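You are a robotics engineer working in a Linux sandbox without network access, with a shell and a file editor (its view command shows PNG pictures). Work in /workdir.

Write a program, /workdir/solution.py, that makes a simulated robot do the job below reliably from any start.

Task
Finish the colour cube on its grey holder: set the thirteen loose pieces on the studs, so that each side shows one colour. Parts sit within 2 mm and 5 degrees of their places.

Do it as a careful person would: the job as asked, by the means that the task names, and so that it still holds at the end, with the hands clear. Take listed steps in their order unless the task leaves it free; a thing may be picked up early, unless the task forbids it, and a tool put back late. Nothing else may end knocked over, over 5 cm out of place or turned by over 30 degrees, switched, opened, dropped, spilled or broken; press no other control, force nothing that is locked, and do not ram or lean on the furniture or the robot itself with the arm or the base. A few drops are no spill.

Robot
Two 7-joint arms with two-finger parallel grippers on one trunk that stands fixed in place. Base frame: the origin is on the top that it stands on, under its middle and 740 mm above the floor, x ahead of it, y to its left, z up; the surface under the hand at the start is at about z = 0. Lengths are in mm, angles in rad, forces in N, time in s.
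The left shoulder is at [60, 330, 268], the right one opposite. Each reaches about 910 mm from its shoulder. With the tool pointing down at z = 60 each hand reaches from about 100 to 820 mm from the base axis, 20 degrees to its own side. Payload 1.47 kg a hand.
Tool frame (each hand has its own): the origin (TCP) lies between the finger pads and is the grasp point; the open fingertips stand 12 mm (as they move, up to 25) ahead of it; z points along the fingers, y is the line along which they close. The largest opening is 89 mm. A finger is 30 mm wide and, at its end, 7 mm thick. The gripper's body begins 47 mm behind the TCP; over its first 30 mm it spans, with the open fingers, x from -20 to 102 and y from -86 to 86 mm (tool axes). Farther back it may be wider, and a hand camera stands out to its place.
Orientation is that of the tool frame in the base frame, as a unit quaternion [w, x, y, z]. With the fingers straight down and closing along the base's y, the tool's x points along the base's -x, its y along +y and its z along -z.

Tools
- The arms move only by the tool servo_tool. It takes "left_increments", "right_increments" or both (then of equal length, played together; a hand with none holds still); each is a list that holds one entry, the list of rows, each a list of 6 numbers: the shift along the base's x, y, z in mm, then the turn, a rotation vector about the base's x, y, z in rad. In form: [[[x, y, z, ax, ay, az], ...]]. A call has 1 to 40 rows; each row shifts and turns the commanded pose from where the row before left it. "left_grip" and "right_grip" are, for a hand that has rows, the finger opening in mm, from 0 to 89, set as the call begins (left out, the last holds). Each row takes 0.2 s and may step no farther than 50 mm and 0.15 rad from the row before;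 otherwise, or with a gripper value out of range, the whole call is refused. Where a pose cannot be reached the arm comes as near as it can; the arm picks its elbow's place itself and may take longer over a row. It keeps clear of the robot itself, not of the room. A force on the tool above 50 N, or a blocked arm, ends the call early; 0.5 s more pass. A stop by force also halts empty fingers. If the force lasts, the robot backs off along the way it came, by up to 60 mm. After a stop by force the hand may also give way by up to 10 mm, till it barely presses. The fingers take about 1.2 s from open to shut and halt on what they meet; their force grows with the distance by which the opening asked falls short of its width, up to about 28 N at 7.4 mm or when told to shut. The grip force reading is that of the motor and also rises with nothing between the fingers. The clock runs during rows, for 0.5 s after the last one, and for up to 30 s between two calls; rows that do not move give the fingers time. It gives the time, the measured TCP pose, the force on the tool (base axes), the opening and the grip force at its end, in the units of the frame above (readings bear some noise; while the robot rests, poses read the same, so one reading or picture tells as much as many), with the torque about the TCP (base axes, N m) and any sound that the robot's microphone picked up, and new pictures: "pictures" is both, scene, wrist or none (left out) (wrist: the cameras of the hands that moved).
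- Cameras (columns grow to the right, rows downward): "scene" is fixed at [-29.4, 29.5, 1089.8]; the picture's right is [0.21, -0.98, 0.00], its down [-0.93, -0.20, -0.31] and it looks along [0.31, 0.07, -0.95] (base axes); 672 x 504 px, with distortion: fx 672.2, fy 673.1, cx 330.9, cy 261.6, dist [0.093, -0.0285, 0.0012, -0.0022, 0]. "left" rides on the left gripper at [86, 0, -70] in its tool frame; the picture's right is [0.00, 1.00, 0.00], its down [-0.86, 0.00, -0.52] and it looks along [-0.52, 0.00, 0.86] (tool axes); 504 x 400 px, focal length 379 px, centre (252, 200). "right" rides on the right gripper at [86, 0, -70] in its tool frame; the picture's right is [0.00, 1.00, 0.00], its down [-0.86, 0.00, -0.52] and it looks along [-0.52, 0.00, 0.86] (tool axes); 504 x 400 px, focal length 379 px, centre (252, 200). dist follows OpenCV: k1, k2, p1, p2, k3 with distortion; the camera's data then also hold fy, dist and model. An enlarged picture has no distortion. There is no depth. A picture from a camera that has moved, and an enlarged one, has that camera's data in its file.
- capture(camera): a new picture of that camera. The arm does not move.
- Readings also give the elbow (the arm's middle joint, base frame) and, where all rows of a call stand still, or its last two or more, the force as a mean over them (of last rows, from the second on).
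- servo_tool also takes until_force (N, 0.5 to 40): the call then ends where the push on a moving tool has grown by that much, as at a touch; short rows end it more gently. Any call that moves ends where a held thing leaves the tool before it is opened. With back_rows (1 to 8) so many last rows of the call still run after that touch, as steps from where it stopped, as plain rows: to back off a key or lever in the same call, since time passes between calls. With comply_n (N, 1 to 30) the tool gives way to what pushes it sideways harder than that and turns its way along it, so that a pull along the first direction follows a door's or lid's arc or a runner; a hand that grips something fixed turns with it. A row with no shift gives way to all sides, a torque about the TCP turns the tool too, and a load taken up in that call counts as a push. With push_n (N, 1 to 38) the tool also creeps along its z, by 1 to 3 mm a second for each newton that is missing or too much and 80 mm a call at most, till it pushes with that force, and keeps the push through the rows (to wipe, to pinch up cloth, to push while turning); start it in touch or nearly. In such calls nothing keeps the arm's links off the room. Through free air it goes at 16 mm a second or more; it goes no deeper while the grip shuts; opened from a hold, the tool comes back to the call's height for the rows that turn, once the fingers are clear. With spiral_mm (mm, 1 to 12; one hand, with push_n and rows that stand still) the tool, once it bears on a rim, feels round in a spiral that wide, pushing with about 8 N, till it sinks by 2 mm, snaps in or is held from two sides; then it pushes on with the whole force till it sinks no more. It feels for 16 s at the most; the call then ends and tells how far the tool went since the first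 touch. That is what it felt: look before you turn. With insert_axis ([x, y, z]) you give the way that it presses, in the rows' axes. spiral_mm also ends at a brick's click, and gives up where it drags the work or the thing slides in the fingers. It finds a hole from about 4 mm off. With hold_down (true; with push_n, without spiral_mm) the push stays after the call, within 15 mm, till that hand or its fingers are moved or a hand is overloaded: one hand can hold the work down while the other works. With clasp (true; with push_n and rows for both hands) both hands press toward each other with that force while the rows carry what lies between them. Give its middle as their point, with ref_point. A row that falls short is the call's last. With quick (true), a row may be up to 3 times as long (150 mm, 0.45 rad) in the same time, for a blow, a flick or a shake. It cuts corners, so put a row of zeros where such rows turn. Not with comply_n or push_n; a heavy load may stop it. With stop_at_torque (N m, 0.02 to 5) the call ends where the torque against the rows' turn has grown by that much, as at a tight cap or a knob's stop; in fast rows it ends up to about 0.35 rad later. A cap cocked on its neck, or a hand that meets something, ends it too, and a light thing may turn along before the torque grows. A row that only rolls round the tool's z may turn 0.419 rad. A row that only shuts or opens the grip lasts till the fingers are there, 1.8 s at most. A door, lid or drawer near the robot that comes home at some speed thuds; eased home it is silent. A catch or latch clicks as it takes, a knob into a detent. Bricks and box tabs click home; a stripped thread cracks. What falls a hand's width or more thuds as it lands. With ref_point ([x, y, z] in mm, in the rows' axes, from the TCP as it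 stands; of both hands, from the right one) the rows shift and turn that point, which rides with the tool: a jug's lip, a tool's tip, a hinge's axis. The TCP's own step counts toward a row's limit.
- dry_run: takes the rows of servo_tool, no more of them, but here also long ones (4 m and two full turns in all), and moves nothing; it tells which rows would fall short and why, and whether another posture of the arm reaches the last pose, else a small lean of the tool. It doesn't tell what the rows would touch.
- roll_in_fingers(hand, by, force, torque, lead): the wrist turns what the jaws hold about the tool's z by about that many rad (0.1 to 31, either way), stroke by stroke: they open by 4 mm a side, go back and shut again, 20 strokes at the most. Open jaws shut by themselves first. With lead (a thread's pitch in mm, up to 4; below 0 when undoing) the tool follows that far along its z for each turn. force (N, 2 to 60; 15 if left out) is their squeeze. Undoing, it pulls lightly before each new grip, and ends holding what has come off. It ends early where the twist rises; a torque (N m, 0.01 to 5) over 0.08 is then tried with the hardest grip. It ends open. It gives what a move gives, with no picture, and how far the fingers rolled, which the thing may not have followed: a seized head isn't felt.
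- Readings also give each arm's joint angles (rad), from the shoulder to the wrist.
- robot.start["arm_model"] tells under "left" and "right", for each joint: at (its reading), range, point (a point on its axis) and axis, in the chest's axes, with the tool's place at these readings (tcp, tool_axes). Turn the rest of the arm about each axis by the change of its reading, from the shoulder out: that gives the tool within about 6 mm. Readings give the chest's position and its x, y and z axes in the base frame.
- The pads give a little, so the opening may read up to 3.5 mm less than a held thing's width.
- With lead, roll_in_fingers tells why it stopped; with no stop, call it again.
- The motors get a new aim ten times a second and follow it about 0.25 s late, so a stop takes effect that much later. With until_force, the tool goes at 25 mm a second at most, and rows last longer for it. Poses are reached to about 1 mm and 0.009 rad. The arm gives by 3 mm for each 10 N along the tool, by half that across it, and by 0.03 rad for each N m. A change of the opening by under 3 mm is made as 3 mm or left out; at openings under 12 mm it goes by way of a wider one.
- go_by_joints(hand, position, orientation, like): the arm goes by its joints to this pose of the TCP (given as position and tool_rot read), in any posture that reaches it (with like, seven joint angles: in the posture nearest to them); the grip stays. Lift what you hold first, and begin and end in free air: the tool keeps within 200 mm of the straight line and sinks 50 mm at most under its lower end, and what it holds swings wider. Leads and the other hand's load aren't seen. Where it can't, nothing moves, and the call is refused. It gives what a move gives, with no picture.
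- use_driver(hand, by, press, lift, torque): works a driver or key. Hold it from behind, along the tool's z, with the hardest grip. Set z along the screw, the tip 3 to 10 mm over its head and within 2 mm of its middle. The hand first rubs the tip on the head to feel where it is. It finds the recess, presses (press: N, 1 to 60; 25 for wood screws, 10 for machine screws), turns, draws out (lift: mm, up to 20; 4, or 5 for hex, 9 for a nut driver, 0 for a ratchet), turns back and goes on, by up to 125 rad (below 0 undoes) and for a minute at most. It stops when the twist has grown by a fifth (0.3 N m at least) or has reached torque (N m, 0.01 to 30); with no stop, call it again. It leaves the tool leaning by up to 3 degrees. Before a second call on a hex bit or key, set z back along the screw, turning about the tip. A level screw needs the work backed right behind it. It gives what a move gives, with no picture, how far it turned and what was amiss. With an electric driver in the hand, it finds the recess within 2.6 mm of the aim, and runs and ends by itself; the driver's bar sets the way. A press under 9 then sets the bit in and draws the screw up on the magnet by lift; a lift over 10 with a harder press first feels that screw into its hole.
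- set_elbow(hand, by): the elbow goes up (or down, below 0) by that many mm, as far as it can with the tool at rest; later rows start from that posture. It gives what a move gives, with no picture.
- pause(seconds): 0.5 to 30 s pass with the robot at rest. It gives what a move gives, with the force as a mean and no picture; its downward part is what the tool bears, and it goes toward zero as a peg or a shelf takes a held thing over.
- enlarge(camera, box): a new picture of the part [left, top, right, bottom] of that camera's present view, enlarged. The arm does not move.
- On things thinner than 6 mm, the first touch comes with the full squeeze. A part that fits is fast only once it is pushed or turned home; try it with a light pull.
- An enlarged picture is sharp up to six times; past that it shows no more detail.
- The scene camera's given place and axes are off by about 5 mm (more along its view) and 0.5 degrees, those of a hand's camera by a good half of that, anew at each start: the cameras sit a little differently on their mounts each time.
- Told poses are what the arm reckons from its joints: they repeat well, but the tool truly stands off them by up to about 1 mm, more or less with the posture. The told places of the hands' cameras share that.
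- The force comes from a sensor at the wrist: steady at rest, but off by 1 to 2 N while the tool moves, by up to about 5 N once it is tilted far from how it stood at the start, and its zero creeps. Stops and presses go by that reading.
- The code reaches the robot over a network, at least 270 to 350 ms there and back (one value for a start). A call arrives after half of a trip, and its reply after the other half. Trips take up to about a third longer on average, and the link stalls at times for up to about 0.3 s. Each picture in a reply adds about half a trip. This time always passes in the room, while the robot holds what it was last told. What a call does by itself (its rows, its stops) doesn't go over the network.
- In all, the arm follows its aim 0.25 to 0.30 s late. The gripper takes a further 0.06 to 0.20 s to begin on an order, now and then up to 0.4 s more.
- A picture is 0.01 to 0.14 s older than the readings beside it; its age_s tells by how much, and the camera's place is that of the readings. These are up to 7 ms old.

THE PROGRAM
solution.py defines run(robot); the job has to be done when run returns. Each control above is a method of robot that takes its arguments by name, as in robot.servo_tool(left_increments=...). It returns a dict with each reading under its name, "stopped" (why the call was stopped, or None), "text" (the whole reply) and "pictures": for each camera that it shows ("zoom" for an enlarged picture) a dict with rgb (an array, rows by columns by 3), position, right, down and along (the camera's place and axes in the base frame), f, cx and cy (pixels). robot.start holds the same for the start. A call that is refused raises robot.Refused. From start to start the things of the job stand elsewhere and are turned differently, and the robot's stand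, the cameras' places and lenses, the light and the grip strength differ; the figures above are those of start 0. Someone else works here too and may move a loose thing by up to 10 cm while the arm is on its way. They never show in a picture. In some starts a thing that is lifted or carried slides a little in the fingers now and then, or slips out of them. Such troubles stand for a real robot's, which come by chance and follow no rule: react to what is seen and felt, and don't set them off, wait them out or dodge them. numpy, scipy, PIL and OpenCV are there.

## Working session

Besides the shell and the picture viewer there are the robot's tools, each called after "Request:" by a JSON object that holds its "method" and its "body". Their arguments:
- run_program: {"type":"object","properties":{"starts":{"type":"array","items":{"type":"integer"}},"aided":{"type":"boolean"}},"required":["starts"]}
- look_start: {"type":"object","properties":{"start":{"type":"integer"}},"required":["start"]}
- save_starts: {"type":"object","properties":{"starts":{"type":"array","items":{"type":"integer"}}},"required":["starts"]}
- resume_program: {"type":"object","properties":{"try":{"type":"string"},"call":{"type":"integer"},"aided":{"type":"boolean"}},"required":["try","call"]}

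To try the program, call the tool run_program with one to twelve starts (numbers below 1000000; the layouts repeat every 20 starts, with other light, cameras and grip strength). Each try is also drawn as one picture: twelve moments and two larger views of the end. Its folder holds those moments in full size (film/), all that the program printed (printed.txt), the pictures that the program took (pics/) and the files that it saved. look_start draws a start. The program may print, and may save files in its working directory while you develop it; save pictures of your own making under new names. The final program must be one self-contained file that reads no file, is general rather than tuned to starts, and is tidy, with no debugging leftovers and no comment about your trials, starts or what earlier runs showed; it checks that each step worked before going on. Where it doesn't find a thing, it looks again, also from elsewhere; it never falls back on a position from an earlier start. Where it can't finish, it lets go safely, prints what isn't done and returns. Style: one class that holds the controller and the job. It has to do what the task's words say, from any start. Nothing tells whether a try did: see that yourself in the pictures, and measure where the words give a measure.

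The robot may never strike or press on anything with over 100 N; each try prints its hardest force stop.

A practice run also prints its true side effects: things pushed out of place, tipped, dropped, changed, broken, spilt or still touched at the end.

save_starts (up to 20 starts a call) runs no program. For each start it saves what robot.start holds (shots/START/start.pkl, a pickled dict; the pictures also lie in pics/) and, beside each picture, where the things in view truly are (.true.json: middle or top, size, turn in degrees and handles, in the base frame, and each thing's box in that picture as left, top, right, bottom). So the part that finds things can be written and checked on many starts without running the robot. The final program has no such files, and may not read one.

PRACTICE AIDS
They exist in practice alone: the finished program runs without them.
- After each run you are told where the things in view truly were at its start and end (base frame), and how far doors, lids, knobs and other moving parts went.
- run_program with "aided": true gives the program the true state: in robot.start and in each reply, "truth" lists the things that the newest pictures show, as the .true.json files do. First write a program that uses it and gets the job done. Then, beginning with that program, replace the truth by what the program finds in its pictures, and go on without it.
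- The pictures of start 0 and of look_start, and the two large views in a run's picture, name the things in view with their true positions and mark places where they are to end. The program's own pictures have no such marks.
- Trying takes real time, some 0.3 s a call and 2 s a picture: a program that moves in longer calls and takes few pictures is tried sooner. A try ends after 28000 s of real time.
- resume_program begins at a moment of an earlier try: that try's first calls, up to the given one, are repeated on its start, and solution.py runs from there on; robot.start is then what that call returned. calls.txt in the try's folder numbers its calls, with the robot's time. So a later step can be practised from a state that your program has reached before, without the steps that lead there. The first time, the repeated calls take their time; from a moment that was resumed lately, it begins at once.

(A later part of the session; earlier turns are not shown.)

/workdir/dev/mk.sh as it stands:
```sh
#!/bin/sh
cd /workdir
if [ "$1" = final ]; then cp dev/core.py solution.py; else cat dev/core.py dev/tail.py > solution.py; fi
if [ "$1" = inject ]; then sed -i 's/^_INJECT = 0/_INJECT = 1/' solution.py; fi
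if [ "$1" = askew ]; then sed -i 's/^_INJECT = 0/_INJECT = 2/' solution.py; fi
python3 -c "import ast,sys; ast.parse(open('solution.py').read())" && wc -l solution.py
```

```bash
cd /workdir; sed -n 960,1430p dev/core.py
```

```text
        """What a look from here promises, for the way that it takes."""
        worth = self.chance[viewpoint.covers].sum() * (1.0 if len(self.pieces) < len(self.wanted()) else 0.03)
        for piece in self.pieces:
            nearest = np.unravel_index(apart(MAP[COARSE], piece.centre).argmin(), self.chance.shape)
            if piece.cell is None and viewpoint.covers[nearest]:
                worth += 0.3 * face_quality(viewpoint.view, piece.centre, piece.axes) @ piece.wish
        effort = 1 + 0.4 * (viewpoint.hand != self.active) + apart(viewpoint.pose, self.pose(viewpoint.hand)) / 1500
        return viewpoint.novelty * worth / effort

    def survey(self):
        """Looks round until every open cell has its piece, or no view promises anything more."""
        self.identify()
        for _ in range(20):
            if all(map(self.piece_for, self.wanted())) or any(piece.perched for piece in self.pieces):
                return
            best = max(self.viewpoints, key=self.worth)
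            if self.worth(best) < 0.01:
                return
            self.use(best.hand)
            if self.swing(best.hand, best.pose):
                if self.opening(best.hand) < WIDE - 5:
                    self.grip(best.hand, WIDE)
                self.observe(best.hand)
            best.novelty = 0.0

    # Handling

    def room_map(self):
        """For each map point, how far it lies outside (or, below 0, inside) whatever is not known as bare table.

        Something large beyond the cube may have sheer sides, as the leaflet has; its depth counts from its front.
        """
        taken = opened(1 - opened(self.free.all(0), 20), 28)
        outside, inside = (cv2.distanceTransform(mask, cv2.DIST_L2, 3) for mask in (1 - taken, taken))
        beyond = MAP[..., 0] > self.cube[self.active][0][0] + SURROUND
        depth = np.cumsum(beyond * maximum_filter1d(opened(taken, 100), 7, axis=1), 0, np.float32)
        return (outside - np.maximum(inside, depth)) * MAP_STEP

    def clearance(self, hand, pose, room, piece=None, hold=None):
        """The least gap between the hand, with what it has at `hold`, and anything but this piece."""
        tool = tool_axes(pose)
        load = [] if hold is None else [(pose[:3] + tool @ hold, tool, HALF)]
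        points = box_points(hand_boxes(pose[:3], tool, READY) + load)
        gap = (sample(room, (points - MAP[0, 0])[:, 1::-1] / MAP_STEP) + 0.4 * points[:, 2]).min()
        others = [(other.centre, other.axes, HALF + [0, 0, 4]) for other in self.pieces if other is not piece]
        for box in self.cube_boxes(hand) + others:
            near = np.abs(points - box[0]).max(1) < np.linalg.norm(box[2]) + 15
            gap = box_distance(points[near], [box]).min(initial=gap)
        return min(gap, points[:, 2].min(), 15)

    @staticmethod
    def holding_pose(centre, yaw, lean, hold):
        """The pose in which a piece that sits at `hold` in the tool's frame is at `centre`."""
        pose = np.r_[centre, yaw, lean]
        return shifted(pose, -tool_axes(pose) @ hold)

    def setting_grasps(self, hand, piece, axes):
        """The grasps by the rim in which a hand can set an upright piece on its stud."""
        cell = piece.cell
        for face in stickers_of(cell) if cell[2] == 1 else range(4):
            inward = 0 if cell[0] and cell[1] else -4 * FACES[face] @ cell
            hold = np.array([inward, 0, TIP - GRIP_DEPTH + HALF[2]])
            pose = self.holding_pose(piece.centre, heading(-axes @ FACES[face]), 0, hold)
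            goal = self.over_seat(hand, cell, face, hold)
            if self.strain(hand, goal) < 1:
                cost = (0.9 * self.finger_meets_neighbour(cell, face) + 0.4 * (face not in stickers_of(cell))
                        + 2 * self.strain(hand, goal) + 0.15 * abs(self.twist(hand, goal) - self.twist(hand, pose)))
                yield SimpleNamespace(cost=cost, hand=hand, pose=pose, hold=hold, face=face, leans=None, skew=0)

    def moving_grasps(self, hand, piece, axes):
        """The grasps in which a hand can lay a piece down elsewhere; best are those that roll it toward upright."""
        top = axes[:, 2]
        for face, leans, (rank, hold), skew in itertools.product(range(6), LEANS, enumerate(HOLDS), (0, -0.3, 0.3)):
            normal = axes @ FACES[face]
            across = np.cross(normal, UP)
            roll = QUARTER * round((leans[1] - leans[0]) / QUARTER)
            gain = (turn(*across * roll) @ top - top)[2]
            useful = gain > 0.5 and hold[0] <= 0 if roll else not (piece.studded and abs(across @ top) > 0.6)
            square = np.abs(unit(across) @ axes).max() if abs(normal[2]) < 0.72 else 0
            if useful and square > 0.85:
                cost = (40 - 20 * square - 10 * gain + abs(leans[0]) - 3 * abs(leans[1] - leans[0])
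                        + 0.5 * rank + 3 * abs(skew))
                pose = self.holding_pose(piece.centre, heading(-normal) + skew, leans[0], hold)
                yield SimpleNamespace(cost=cost, hand=hand, pose=pose, hold=hold, face=face, leans=leans, skew=skew)

    def ways(self, piece):
        """Grasps that have room, best first: those that set the piece on its stud, then those that only move it."""
        axes = piece.axes @ piece.attitude
        room, grasps, ways = self.room_map(), [], {}
        for hand in HANDS:
            grasps += self.moving_grasps(hand, piece, axes)
            if piece.cell is not None and axes[2, 2] > 0.9:
                grasps += self.setting_grasps(hand, piece, axes)
        for way in grasps:
            way.key, way.strain = (piece.cell, way.hand, way.face, way.leans), self.strain(way.hand, way.pose)
            own, other = (apart(way.pose, self.shoulder(way.hand) * [1, side, 1]) for side in (1, -1))
            way.cost += (2 * way.strain + own / 500 + max(0, 200 - other) / 25 + 0.5 * (way.hand != self.active)
                         + 3 * self.tried[way.key])
        for way in sorted(grasps, key=lambda way: way.cost):
            if way.strain < 1 and way.key not in ways and len(ways) < 16:
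                gap = self.clearance(way.hand, way.pose, room, piece)
                if gap > 1.5:
                    way.cost += 4 / gap
                    ways[way.key] = way
        return sorted(ways.values(), key=lambda way: way.cost)

    def over_seat(self, hand, cell, face, hold):
        """The pose in which a piece hangs over its cell, clear of all studs, with this face toward the camera."""
        origin, axes = self.cube[hand]
        centre = cell_centre(origin, axes, cell) + axes @ [2 * cell[0], 2 * cell[1], PITCH + STUD + 5]
        return self.holding_pose(centre, heading(-axes @ FACES[face]), 0, hold)

    def finger_meets_neighbour(self, cell, face):
        across = FACES[(face + 1) % 4].astype(int)
        return tuple(cell + across) in self.built or tuple(cell - across) in self.built

    def pick(self, piece, way):
        """Takes a piece. Gives None where the arm can't get there, else whether the piece is in the hand.

        If the arm meets something on its way, the table round the piece has to be seen anew.
        """
        hand, pose = way.hand, way.pose
        back = -45 * tool_axes(pose)[:, 2]
        if not self.travel(hand, shifted(pose, back), READY, then=[pose]):
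            if not self.state["stopped"]:
                return None
            self.free &= (apart(MAP, pose) > 150) | (apart(MAP, self.cube[hand][0]) < SURROUND)
            self.move(hand, [at_height(self.pose(hand), SWING_HEIGHT)])
            return False
        cell, axes = piece.cell, piece.axes
        if not (piece.perched or self.confirm(hand, piece)):
            return False
        self.identify()
        if piece.cell != cell:
            return False
        pose = self.holding_pose(piece.centre, pose[3] + turn_between(axes, piece.axes)[2], pose[4], way.hold)
        if self.move(hand, [shifted(pose, back / 2)]) and self.move(hand, [pose], step=5, force=5):
            self.grip(hand, SQUEEZE)
            if self.holds(hand):
                self.forget(piece)
                self.grasp = way
                way.piece, way.axes = piece, tool_axes(pose).T @ turn(z=way.skew) @ piece.axes
                return True
            self.grip(hand, READY)
        self.tried[way.key] += 2
        self.move(hand, [shifted(pose, back)])
        if piece.perched:
            self.forget(piece)
        else:
            self.confirm(hand, piece)
        return False

    def holds(self, hand):
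        return 21 < self.opening(hand) < 27

    def lose(self, hand):
        """Notes that the piece has left the hand about here."""
        self.lost = True
        self.expect_near(self.tool(hand)[0], 70)
        self.move(hand, [at_height(self.pose(hand), max(TRAVEL_HEIGHT, self.pose(hand)[2]))])

    def laying_poses(self, way):
        """Poses in which the piece in the hand touches down on a free part of the table, handiest first."""
        hand, (taken, laid) = way.hand, way.leans or (0, 0)
        room, origin = self.room_map(), self.cube[hand][0]
        spots = MAP[COARSE].reshape(-1, 3) + HALF[2] * (np.cos(laid - taken) + abs(np.sin(laid - taken))) * UP
        free = np.min([room[COARSE].ravel(), apart(spots, origin) - 75,
                       *(3 * (apart(spots, self.shoulder(other)) - 265) for other in HANDS),
                       *(apart(spots, piece.centre) - 17 for piece in self.pieces)], 0)
        handy = origin + [0, 170 * np.sign(self.shoulder(hand)[1]), 0]
        for spot in spots[np.argsort(apart(spots, handy) / 6 - np.minimum(free, 70))[:30]]:
            for twist in (0, 0.7, -0.7, 1.4, -1.4, 2.1, -2.1):
                pose = self.holding_pose(spot, heading(spot - self.shoulder(hand)) + np.pi + twist, laid, way.hold)
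                if self.strain(hand, pose) < 0.8 and self.clearance(hand, pose, room) > 2:
                    yield pose

    def set_down(self, way):
        """Lays the piece in the hand on the table, or back where it was. Tells whether it was held to the end."""
        hand = way.hand
        for pose in [*itertools.islice(self.laying_poses(way), 12), way.pose]:
            back = -45 * tool_axes(pose)[:, 2]
            if self.holds(hand) and self.travel(hand, shifted(pose, 20 * UP), then=[pose, shifted(pose, back)],
                                                hold=way.hold):
                self.move(hand, [shifted(pose, -6 * UP)], step=1.5, force=3)
                if self.holds(hand):
                    spot = self.tool(hand)[0] + tool_axes(pose) @ way.hold
                    self.grip(hand, READY)
                    self.move(hand, [shifted(self.pose(hand), back)], step=10)
                    self.note_laid(way, pose, np.r_[spot[:2], HALF[2]])
                    return True
        if self.holds(hand):
            raise RuntimeError("the arm finds no way to lay its piece down")
        return False

    def note_laid(self, way, pose, spot):
        """Looks at a piece that was just laid down; if it lies as expected, the colours seen before still count."""
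        piece = self.add_piece(spot, turn(z=pose[3]))
        roll = nearest_cube_turn(piece.axes.T @ tool_axes(pose) @ way.axes)
        faces = (FACES @ roll.T @ FACES.T).argmax(1)
        piece.colours = [(faces[face], colour, 0.7 * quality) for face, colour, quality in way.piece.colours]
        self.confirm(way.hand, piece, 30)

    def look_in_hand(self, hand, cell, face, hold, tilt):
        """Where the piece sits in the tool's frame and how far it is tipped there, given where it was last.

        Gives None where it isn't made out or doesn't show the colours that it should.
        """
        position, tool = self.tool(hand)
        view, screens, palette = self.picture(hand, position + tool @ hold, 46), self.fingers(hand), self.palette()

        def model(centre, axes):
            return clear_edges(view, sticker_edges(view.eye, centre, axes, stickers_of(cell), palette), screens)

        upright = tool @ np.array([FACES[face], np.cross(-UP, FACES[face]), -UP])
        for tilts, shifts in (([tilt], grid(5, 0.5, tool.T[2:])), (np.arange(-6, 7) / 20, grid(7, 0.5, tool.T[::2]))):
            attitudes = [turn(*tool[:, 1] * angle) @ upright for angle in tilts]
            _, centre, axes = search(view, model, position + tool @ hold, attitudes, shifts, 0.4)
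            support, centre, axes = refine(view, model, centre, axes, np.array([1, 0.7, 1.5, 0.01, 0.03, 0.01]), tool)
            if support > 0.75 and self.colours_match(view, centre, axes, cell, screens):
                return (centre - position) @ tool, turn_between(upright, axes) @ tool[:, 1]
        return None

    def colours_match(self, view, centre, axes, cell, screens):
        """Whether no side sticker in view has clearly another colour than the piece for this cell should show."""
        quality = face_quality(view, centre, axes)
        for face in set(stickers_of(cell)) - {TOP}:
            colour = face_colour(view, centre, axes, face, screens) if quality[face] > 0.3 else None
            if colour is not None:
                costs = colour_costs(colour, self.palette()[:BLANK])
                if costs[face] > costs.min() + 4:
                    return False
        return True

    def lower(self, cell, way, hold, tilt):
        """Brings the piece down onto its stud from above, looking at it on the way. Tells whether it may be let go."""
        hand, (origin, axes) = way.hand, self.cube[way.hand]
        seat, yaw = cell_centre(origin, axes, cell), heading(-axes @ FACES[way.face])
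        aside, ready = 2.0 * axes @ [cell[0], cell[1], 0], seat + (STUD + 3) * UP

        def go(centre, **options):
            return self.move(hand, [self.holding_pose(centre, yaw, -tilt * (abs(tilt) > 0.075), hold)], **options)

        if not (go(seat + aside + (PITCH + 5) * UP, step=10) and go(ready + aside, step=3, force=3)):
            return False
        go(ready, step=1)
        grasp = self.look_in_hand(hand, cell, way.face, hold, tilt) if self.holds(hand) else None
        if grasp is None or abs(grasp[0][0] - hold[0]) > 1.2 or abs(grasp[1] - tilt) > 0.08:
            return False
        position, tool = self.tool(hand)
        error = (ready - position - tool @ hold) * [1, 1, 0]
        if np.linalg.norm(error) > 1:
            self.move(hand, [shifted(self.pose(hand), 0.5 * error)])
        self.move(hand, [shifted(self.pose(hand), -(STUD + 4) * UP)], step=1, force=3)
        position, tool = self.tool(hand)
        short, depth = (position + tool @ grasp[0] - seat)[2], TIP + HALF[2] - grasp[0][2]
        allowed = max(depth, STUD) + 2 if self.finger_meets_neighbour(cell, way.face) else STUD - 0.5
        return self.holds(hand) and short < allowed

    def place(self, cell, way):
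        """Carries the piece in the hand to its cell and lets it go on the stud. Tells whether it got so far."""
        hand, above = way.hand, self.over_seat(way.hand, cell, way.face, way.hold)
        if not self.travel(hand, above, then=[shifted(above, -40 * UP)], hold=way.hold):
            return False
        grasp = way.hold, 0.0
        for _ in range(3):
            grasp = self.look_in_hand(hand, cell, way.face, *grasp) if self.holds(hand) else None
            if grasp is None or np.abs(grasp[0] - way.hold).max() > 4.5 or abs(grasp[1]) > 0.15:
                return False
            if self.lower(cell, way, *grasp):
                self.grip(hand, LET_GO)
                self.move(hand, [shifted(self.pose(hand), 15 * UP)], step=5)
                return True
            self.move(hand, [at_height(self.pose(hand), above[2])], step=5)
        return False

    def locate_cube(self, hand, view):
        """The cube's place and axes as this view shows them."""
        def model(origin, axes):
            return cube_edges(view, self.built, self.fingers(hand), origin, axes)

        support, *found = refine(view, model, *self.cube[hand], np.array([1.5, 1.5, 0.7, 0.002, 0.002, 0.01]))
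        return found if support > 0.4 else self.cube[hand]

    def seated(self, hand, view, cube, cell):
        """Whether a view shows the piece of this cell in its place, with the right colours outward."""
        seat, palette = cell_centre(*cube, cell), self.palette()
        screens = self.fingers(hand) + self.cube_boxes(hand, cell)

        def model(centre, axes):
            return clear_edges(view, sticker_edges(view.eye, centre, axes, stickers_of(cell), palette), screens)

        support, centre, axes = refine(view, model, seat, cube[1], np.array([1, 1, 0.7, 0.02, 0.02, 0.05]))
        in_place = np.linalg.norm(centre - seat) < 3 and np.linalg.norm(turn_between(cube[1], axes)) < 0.085
        return support > 0.7 and in_place and self.colours_match(view, centre, axes, cell, screens)

    def check(self, hand, cell):
        """Looks at a cell from outside and tells whether its piece is home."""
        origin, axes = self.cube[hand]
        seat = cell_centre(origin, axes, cell)
        pose = np.r_[seat[:2], TRAVEL_HEIGHT, heading(-axes @ cell) if any(cell[:2]) else self.pose(hand)[3], 0]
        pose = self.with_twist(hand, pose, np.clip(self.twist(hand, pose), 0.3 - MAX_TWIST, MAX_TWIST - 0.3))
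        pose = shifted(pose, 40 * tool_axes(pose)[:, 0])
        self.move(hand, [at_height(self.pose(hand), TRAVEL_HEIGHT)], WIDE)
        self.travel(hand, pose)
        view = self.picture(hand, seat, 90)
        return self.seated(hand, view, self.locate_cube(hand, view), cell)

    def side_pose(self, hand, side, height, back):
        """A pose from which the camera looks down at one side of the cube or, between two sides, at a corner."""
        origin, axes = self.cube[hand]
        out = axes @ turn(z=side * QUARTER)[:, 0]
        return np.r_[(origin + back * out)[:2], height, heading(-out), 0]

    def inspect(self, cells, height=165):
        """Looks at the cube from all sides, noting pieces that lie on it. Gives those of the cells that are right."""
        right = set()
        for side in range(4):
            poses = {hand: self.side_pose(hand, side, height, 80) for hand in HANDS}
            for hand in sorted(HANDS, key=lambda hand: self.strain(hand, poses[hand]) + 0.7 * (hand != self.active)):
                if self.strain(hand, poses[hand]) < 1 and self.travel(hand, poses[hand], WIDE):
                    view = self.picture(hand, self.cube[hand][0] + 55 * UP, 170)
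                    cube = self.locate_cube(hand, view)
                    right.update(cell for cell in cells if (side in stickers_of(cell) or not any(cell[:2]))
                                 and self.seated(hand, view, cube, cell))
                    self.note_perched(hand, view, right)
                    break
        return right

    def note_perched(self, hand, view, seated=()):
        """Finds by their stickers the loose pieces that lie on the cube or its holder."""
        origin, axes = self.cube[hand]
        screens, bearers = self.fingers(hand), self.cube_boxes(hand)
        known = [(cell_centre(origin, axes, cell), axes, HALF) for cell in [*self.built, *seated]]
        self.pieces = [piece for piece in self.pieces if box_distance(piece.centre[None], known)[0] > 0]
        known += [(piece.centre, piece.axes, HALF) for piece in self.pieces if not piece.perched]

        def model(centre, attitude):
            edges = [body_edges(view.eye, centre, attitude, ANY_CONTRAST),
                     sticker_edges(view.eye, centre, attitude, [TOP])]
            return clear_edges(view, np.concatenate(edges), screens)

        for sticker, attitudes in sticker_poses(view):
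            if blocked(view.eye, sticker[None], known, 1.01)[0] or box_distance(sticker[None], bearers)[0] > 45:
                continue
            fits = [refine(view, model, sticker - HALF[2] * attitude[:, 2], attitude, np.repeat([3, 0.12], 3))
                    for attitude in attitudes]
            support, centre, attitude = max(fits, key=lambda fit: fit[0])
            colour = face_colour(view, centre, attitude, TOP, screens)
            coloured = colour is not None and colour_costs(colour, self.palette()).argmin() != BLANK
            borne = centre[2] > HALF[2] + 1.5 and box_distance(centre[None], bearers)[0] < 23
            if support > 0.7 and coloured and borne and box_distance(centre[None], bearers + known)[0] > 2:
                self.add_perched(centre, attitude, support)

    def handle(self, piece, aside=False):
        """Sets a piece on its stud or, where that can't be done from where it lies, lays it down better.

        With `aside` it is only moved out of the way. Tells whether there was any way to get at it.
        """
        cell = piece.cell
        for way in [way for way in self.ways(piece) if way.leans or not aside][:12]:
            self.tried[way.key] += 1
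            taken = self.pick(piece, way)
            if taken and way.leans is None and self.place(cell, way):
                if self.check(way.hand, cell):
                    self.built.append(cell)
                else:
                    self.lose(way.hand)
            elif taken and not (self.holds(way.hand) and self.set_down(way)):
                self.lose(way.hand)
            if taken is not None:
                return True
        return False

    def nudge(self, piece):
        """Pushes a piece that leans out of a cell back over its stud. Tells whether there was room for that."""
        room = self.room_map()
        for hand, yaw in itertools.product(sorted(HANDS, key=lambda hand: hand != self.active), (np.pi, 0)):
            origin, axes = self.cube[hand]
            cell = min(self.wanted(), key=lambda cell: np.linalg.norm(cell_centre(origin, axes, cell) - piece.centre))
            seat = cell_centre(origin, axes, cell)
            out = axes @ FACES[np.argmax(FACES[:TOP] @ axes.T @ (piece.centre - seat))]
            end = np.r_[seat + (HALF[0] + 18) * out + TIP * UP, heading(out) + yaw, 0]
            start = shifted(end, 22 * out)
            gap = min(self.clearance(hand, start, room), self.clearance(hand, end, room, piece))
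            if np.linalg.norm(piece.centre - seat) > 14 or gap < 1 or self.strain(hand, start) > 1:
                continue
            if self.travel(hand, start, SQUEEZE, then=[end]):
                self.move(hand, [end], step=1.5, force=3)
                self.move(hand, [start, at_height(start, TRAVEL_HEIGHT)])
                self.forget(piece)
                if self.check(hand, cell):
                    self.built.append(cell)
                return True
        return False

    def advance(self, cell):
        """Takes one step toward filling a cell. A piece that is hemmed in has its neighbour moved, or less margin."""
        self.survey()
        if self.lost and sum(not piece.perched for piece in self.pieces) < len(self.wanted()):
            self.built += self.inspect([cell])
            self.identify()
            if cell in self.built:
                return
        perched = [piece for piece in self.pieces if piece.perched]
        piece = perched[0] if perched else self.piece_for(cell) or self.piece_for(None)
        if piece is None:
            self.lost = True
            self.expect_near(self.cube[self.active][0], 250)
        elif not (self.handle(piece) or self.nudge(piece)):
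            near = min(self.pieces, key=lambda other: apart(other.centre, piece.centre) + 99 * (other is piece))
            if near is piece or apart(near.centre, piece.centre) > 55 or not self.handle(near, aside=True):
                self.forget(piece)
                self.expect_near(piece.centre, 30)
                self.free |= apart(MAP, piece.centre) < 38

    def prepare(self):
        """Learns where the side wall and the cube are, and how the cameras sit."""
        self.move("left", [np.r_[self.pose("left")[:3], QUARTER, 0]])
        self.overview("left")
        for hand in HANDS:
            self.park(hand)
        origin, axes = self.find_cube()
        self.free |= apart(MAP, origin) < SURROUND
        for hand in reversed(HANDS):
            self.calibrate(hand, origin, axes)
        if not all(self.colours[:TOP]):
            raise RuntimeError("a side of the cube could not be seen")
        area = (apart(MAP[COARSE], origin) < 450) & (np.abs(MAP[COARSE][..., 0] - origin[0]) < 220)
        self.chance = len(ORDER) * area / area.sum()
        self.plan_viewpoints()

    def build(self):
        """Fills the cells layer by layer, and once more those that the last look round doesn't bear out."""
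        self.prepare()
        for _ in range(3):
            for cell in self.wanted():
                for _ in range(9):
                    if cell not in self.built and cell[2] == self.wanted()[0][2]:
                        self.advance(cell)
            placed = [cell for cell in ORDER if cell in self.built]
            right = self.inspect(placed)
            right |= {cell for cell in placed if cell not in right and self.check(self.active, cell)}
            self.built = GIVEN + list(right)
            if not self.wanted():
                return
            self.lost = True

    def withdraw(self):
        """Lays down what a hand still holds and takes the hands clear."""
        if self.grasp is not None and self.holds(self.grasp.hand):
            with suppress(RuntimeError, self.robot.Refused):
                self.set_down(self.grasp)
        if self.active is not None:
            with suppress(RuntimeError, self.robot.Refused):
                self.park(self.active)

    def run(self):
        try:
            self.build()
        except Exception as error:
            print(f"Stopped early: {error}.")
        self.withdraw()
        print(f"Not done: the cells (x, y, layer) {self.wanted()}." if self.wanted() else "The cube is finished.")


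def run(robot):
    CubeBuilder(robot).run()
```

```bash
cd /workdir; cat dev/tail.py; sh dev/mk.sh
```

```text
# ---- development harness
import sys, pickle, time, traceback
np.set_printoptions(precision=1, suppress=True, linewidth=250)
_L = SimpleNamespace(me=None, lines=[], fits=[], views=[], n=0, truth=None, t=0.0, short=[], moves=[], last=None)
def _say(*a, loud=False):
    line = f"[{_L.n} {_L.t:.0f}] " + " ".join(str(np.round(x, 2)) if isinstance(x, (float, np.floating)) else str(x) for x in a)
    _L.lines.append(line)
    if loud: _L.short.append(line)
def _stack(): 
    f, out = sys._getframe(2), []
    while f and len(out) < 12:
        if not f.f_code.co_name.startswith(("_", "<")): out.append(f.f_code.co_name)
        f = f.f_back
    return out
class _Robot:
    def __init__(s, r): s.r = r; s.start = r.start; s.Refused = r.Refused
    def __getattr__(s, name):
        def _call(**k):
            _L.n += 1
            if _L.n == 1300: raise RuntimeError("call budget")
            try: out = getattr(s.r, name)(**k)
            except s.r.Refused as e: _say("REFUSED", name, _stack()[:3], str(e)[:150]); raise
            _L.t = out.get("t", _L.t)
            if out.get("truth") is not None and out.get("pictures"): _L.truth = out["truth"]
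            if name == "dry_run":
                if "fall short" in out["text"]: _say("dry", _stack()[1:4], out["text"][:200])
            elif name in ("servo_tool", "go_by_joints"):
                h = k.get("hand") or ("left" if "left_increments" in k else "right")
                _L.moves.append(dict(n=_L.n, name=name, hand=h, k=k, before=(_L.last or s.start)[h + "_joint angles"], after=out[h + "_joint angles"], stopped=out["stopped"], pos=out[h + "_position"], who=_stack()[:4])); _L.last = out
                extra = [x[:160] for x in out["text"].split("\n") if not x.startswith(("left", "right", "chest", "t:", "stopped", "truth", "stops so"))]
                _say("  ", "/".join(_stack()[:3]), h, out[h + "_position"], "o", out[h + "_opening"], "F", out[h + "_force"], (out["stopped"] or "")[:90], extra or "")
                if "leant" in out["text"]: _say("LEAN", _stack()[:3], extra, loud=True)
                if out["stopped"] and "until_force" not in k: _say("STOP", _stack()[:3], out[h + "_position"], out["stopped"][:70], loud=True)
            return out
        return _call
_refine = refine
def refine(view, model, origin, axes, freedom, frame=np.eye(3)):
    out = _refine(view, model, origin, axes, freedom, frame)
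    who = [w for w in _stack() if w not in ("fit_loose_piece", "refine")][0]
    if who != "observe":
        edges = model(*out[1:]); _L.fits.append((who, _L.n, out[0], view.index, project(view, edges[:, 0])))
    if who not in ("observe", "examine", "note_perched"): _say("   fit", who, "q", out[0], out[1], "d", (out[1] - origin) @ frame, np.degrees(turn_between(axes, out[2]) @ frame))
    return out
def _wrap(name, show):
    f = getattr(CubeBuilder, name)
    def _g(self, *a, **k):
        t = time.process_time(); out = f(self, *a, **k); show(self, out, *a, **k); return out
    setattr(CubeBuilder, name, _g)
def _pic(s, v, hand, *a):
    v.index = len(_L.views)
    _L.views.append(dict(png=cv2.imencode(".png", v.rgb.astype(np.uint8))[1], eye=v.eye, axes=v.axes, f=v.f, centre=v.centre, size=v.size, hand=hand, tool=s.tool(hand), opening=s.opening(hand), who=_stack()[:3], n=_L.n, args=a, truth=_L.truth, cube=s.cube.get(hand), built=list(s.built), locals={k: x for k, x in sys._getframe(2).f_locals.items() if k in ("cell", "face", "hold")}))
_wrap("picture", _pic)
def _near(p):
    T = [t for t in _L.truth or [] if "piece" in t["name"]]
    if not T: return ""
    t = min(T, key=lambda t: np.linalg.norm(t["centre"] - p)); return f'{t["name"][:4]} {np.array(t["centre"]) - p} yaw {t["yaw"]} tilt {t["tilt"]}'
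def _labels(s, p):
    out = [""] * 6
    for f, c, q in p.colours: out[f] += "BKPTU."[colour_costs(c, s.palette()).argmin()]
    return ",".join(out)
_wrap("examine", lambda s, p, hand, c: _say("  examine", c, "NONE q" if p is None else f"{p.centre} {_labels(s, p)}", [f for f in _L.fits if f[0] == "examine"][-1][2], _near(c if p is None else p.centre)))
_wrap("observe", lambda s, o, hand: _say("observed", len(s.pieces), "known", sum(p.cell is not None for p in s.pieces), "of", len(s.wanted()), "chance", s.chance.sum()))
_wrap("overview", lambda s, o, hand: _say("   wall", MAP[0, s.free[0].sum(0) > 10, 1].max(initial=0)))
_wrap("overhang", lambda s, o, hand, *p: o and _say("   overhang", o, _stack()[:4]))
_wrap("calibrate", lambda s, o, hand, *a: _say("cal", hand, s.cube[hand][0], np.degrees(heading(s.cube[hand][1][:, 0])), s.lens[hand].eye, loud=False))
_wrap("look_in_hand", lambda s, o, hand, cell, face, hold, tilt: _say("inhand", cell, face, None if o is None else (o[0] - hold, round(float(np.degrees(o[1])), 1)), _L.fits[-1][2], _near(s.tool(hand)[0]), loud=o is None))
_wrap("pick", lambda s, o, piece, way: _say("pick", way.key, way.pose[:3], o, way.hold, way.skew, loud=o is False or o and way.leans is not None and way.leans[0] != way.leans[1]))
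_wrap("place", lambda s, o, cell, way: _say("place", cell, o))
_wrap("check", lambda s, o, hand, cell: _say("check", cell, o, _near(cell_centre(*s.cube[hand], cell)), loud=not o))
_wrap("add_perched", lambda s, o, c, axes, trust: _say("  perched", c, "tilt", np.degrees(np.arccos(min(np.abs(axes[2]).max(), 1))), "q", trust, _near(c)))
_wrap("inspect", lambda s, o, cells, *a: _say("inspect", len(o), "of", len(cells), loud=len(o) != 13))
for _name in ("set_down", "lose"):
    if hasattr(CubeBuilder, _name): _wrap(_name, lambda s, o, *a, _name=_name: _say(_name, s.tool(s.active)[0], o, loud=o is False))
_build = CubeBuilder.build
def _build_logged(s):
    try: _build(s)
    except Exception: _say("EXC", traceback.format_exc()[-900:], loud=True); raise
CubeBuilder.build = _build_logged
_INJECT = 0
_travel = CubeBuilder.travel
def _travel_drop(s, hand, goal, grip=None, then=(), hold=None):
    if _INJECT == 1 and hold is not None and _stack()[0] == "place" and _L.drops < 3 and _L.rng.random() < 0.3:
        _L.drops += 1
        ok = _travel(s, hand, shifted(goal, np.r_[_L.rng.normal(size=2) * _L.rng.choice([2, 15, 35]), 0]), grip, then, hold)
        if ok:
            _say("DROP at", s.tool(hand)[0] - s.cube[hand][0], "built", len(s.built) - len(GIVEN), loud=True); s.grip(hand, 32); s.grip(hand, SQUEEZE)
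        return False
    return _travel(s, hand, goal, grip, then, hold)
CubeBuilder.travel = _travel_drop
_wrap("nudge", lambda s, o, piece: _say("nudge", piece.centre, o, _near(piece.centre), loud=True))
_lower = CubeBuilder.lower
def _lower_askew(s, cell, way, hold, tilt):
    ok = _lower(s, cell, way, hold, tilt)
    if ok and _INJECT == 2 and _L.drops < 6 and (_L.drops < 3 or cell[2] == 2) and _L.rng.random() < (0.7 if cell[0] and cell[1] else 0.0):
        _L.drops += 1
        hand = way.hand; origin, axes = s.cube[hand]; position, tool = s.tool(hand)
        short = (position + tool @ hold - cell_centre(origin, axes, cell))[2]
        d = np.array([cell[0] or _L.rng.choice([-1, 1]), cell[1] or _L.rng.choice([-1, 1]), 0]) * np.array([[1, 0, 0], [0, 1, 0], [1, 0, 0], [0, 1, 0], [1, 1, 0]])[_L.rng.integers(5)] * _L.rng.uniform(3.3, 5)
        up = shifted(s.pose(hand), (STUD + 1.5 - short) * UP)
        s.move(hand, [up, shifted(up, axes @ d)], step=1.5)
        _say("ASKEW", cell, way.face, d, loud=True)
    return ok
CubeBuilder.lower = _lower_askew
def run(robot):
    _L.drops = 0; _L.rng = np.random.default_rng(int(robot.start["pictures"]["left"]["rgb"].sum()))
    t = time.time(); me = _L.me = CubeBuilder(_Robot(robot))
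    try: me.run()
    except Exception as e: _say("EXC", traceback.format_exc(), loud=True)
    _say("palette", np.round(me.palette() * 100).tolist())
    _say("END open", me.wanted(), "pics", len(_L.views), "real", round(time.time() - t), loud=True)
    open("trace.txt", "w").write("\n".join(_L.lines) + "\n"); pickle.dump((_L.views, _L.fits), open("views.pkl", "wb")); pickle.dump((_L.moves, me.free, {k: v for k, v in robot.start.items() if k != "pictures"}), open("moves.pkl", "wb"))
    print("\n".join(_L.short[-14:]))
1540 solution.py
```

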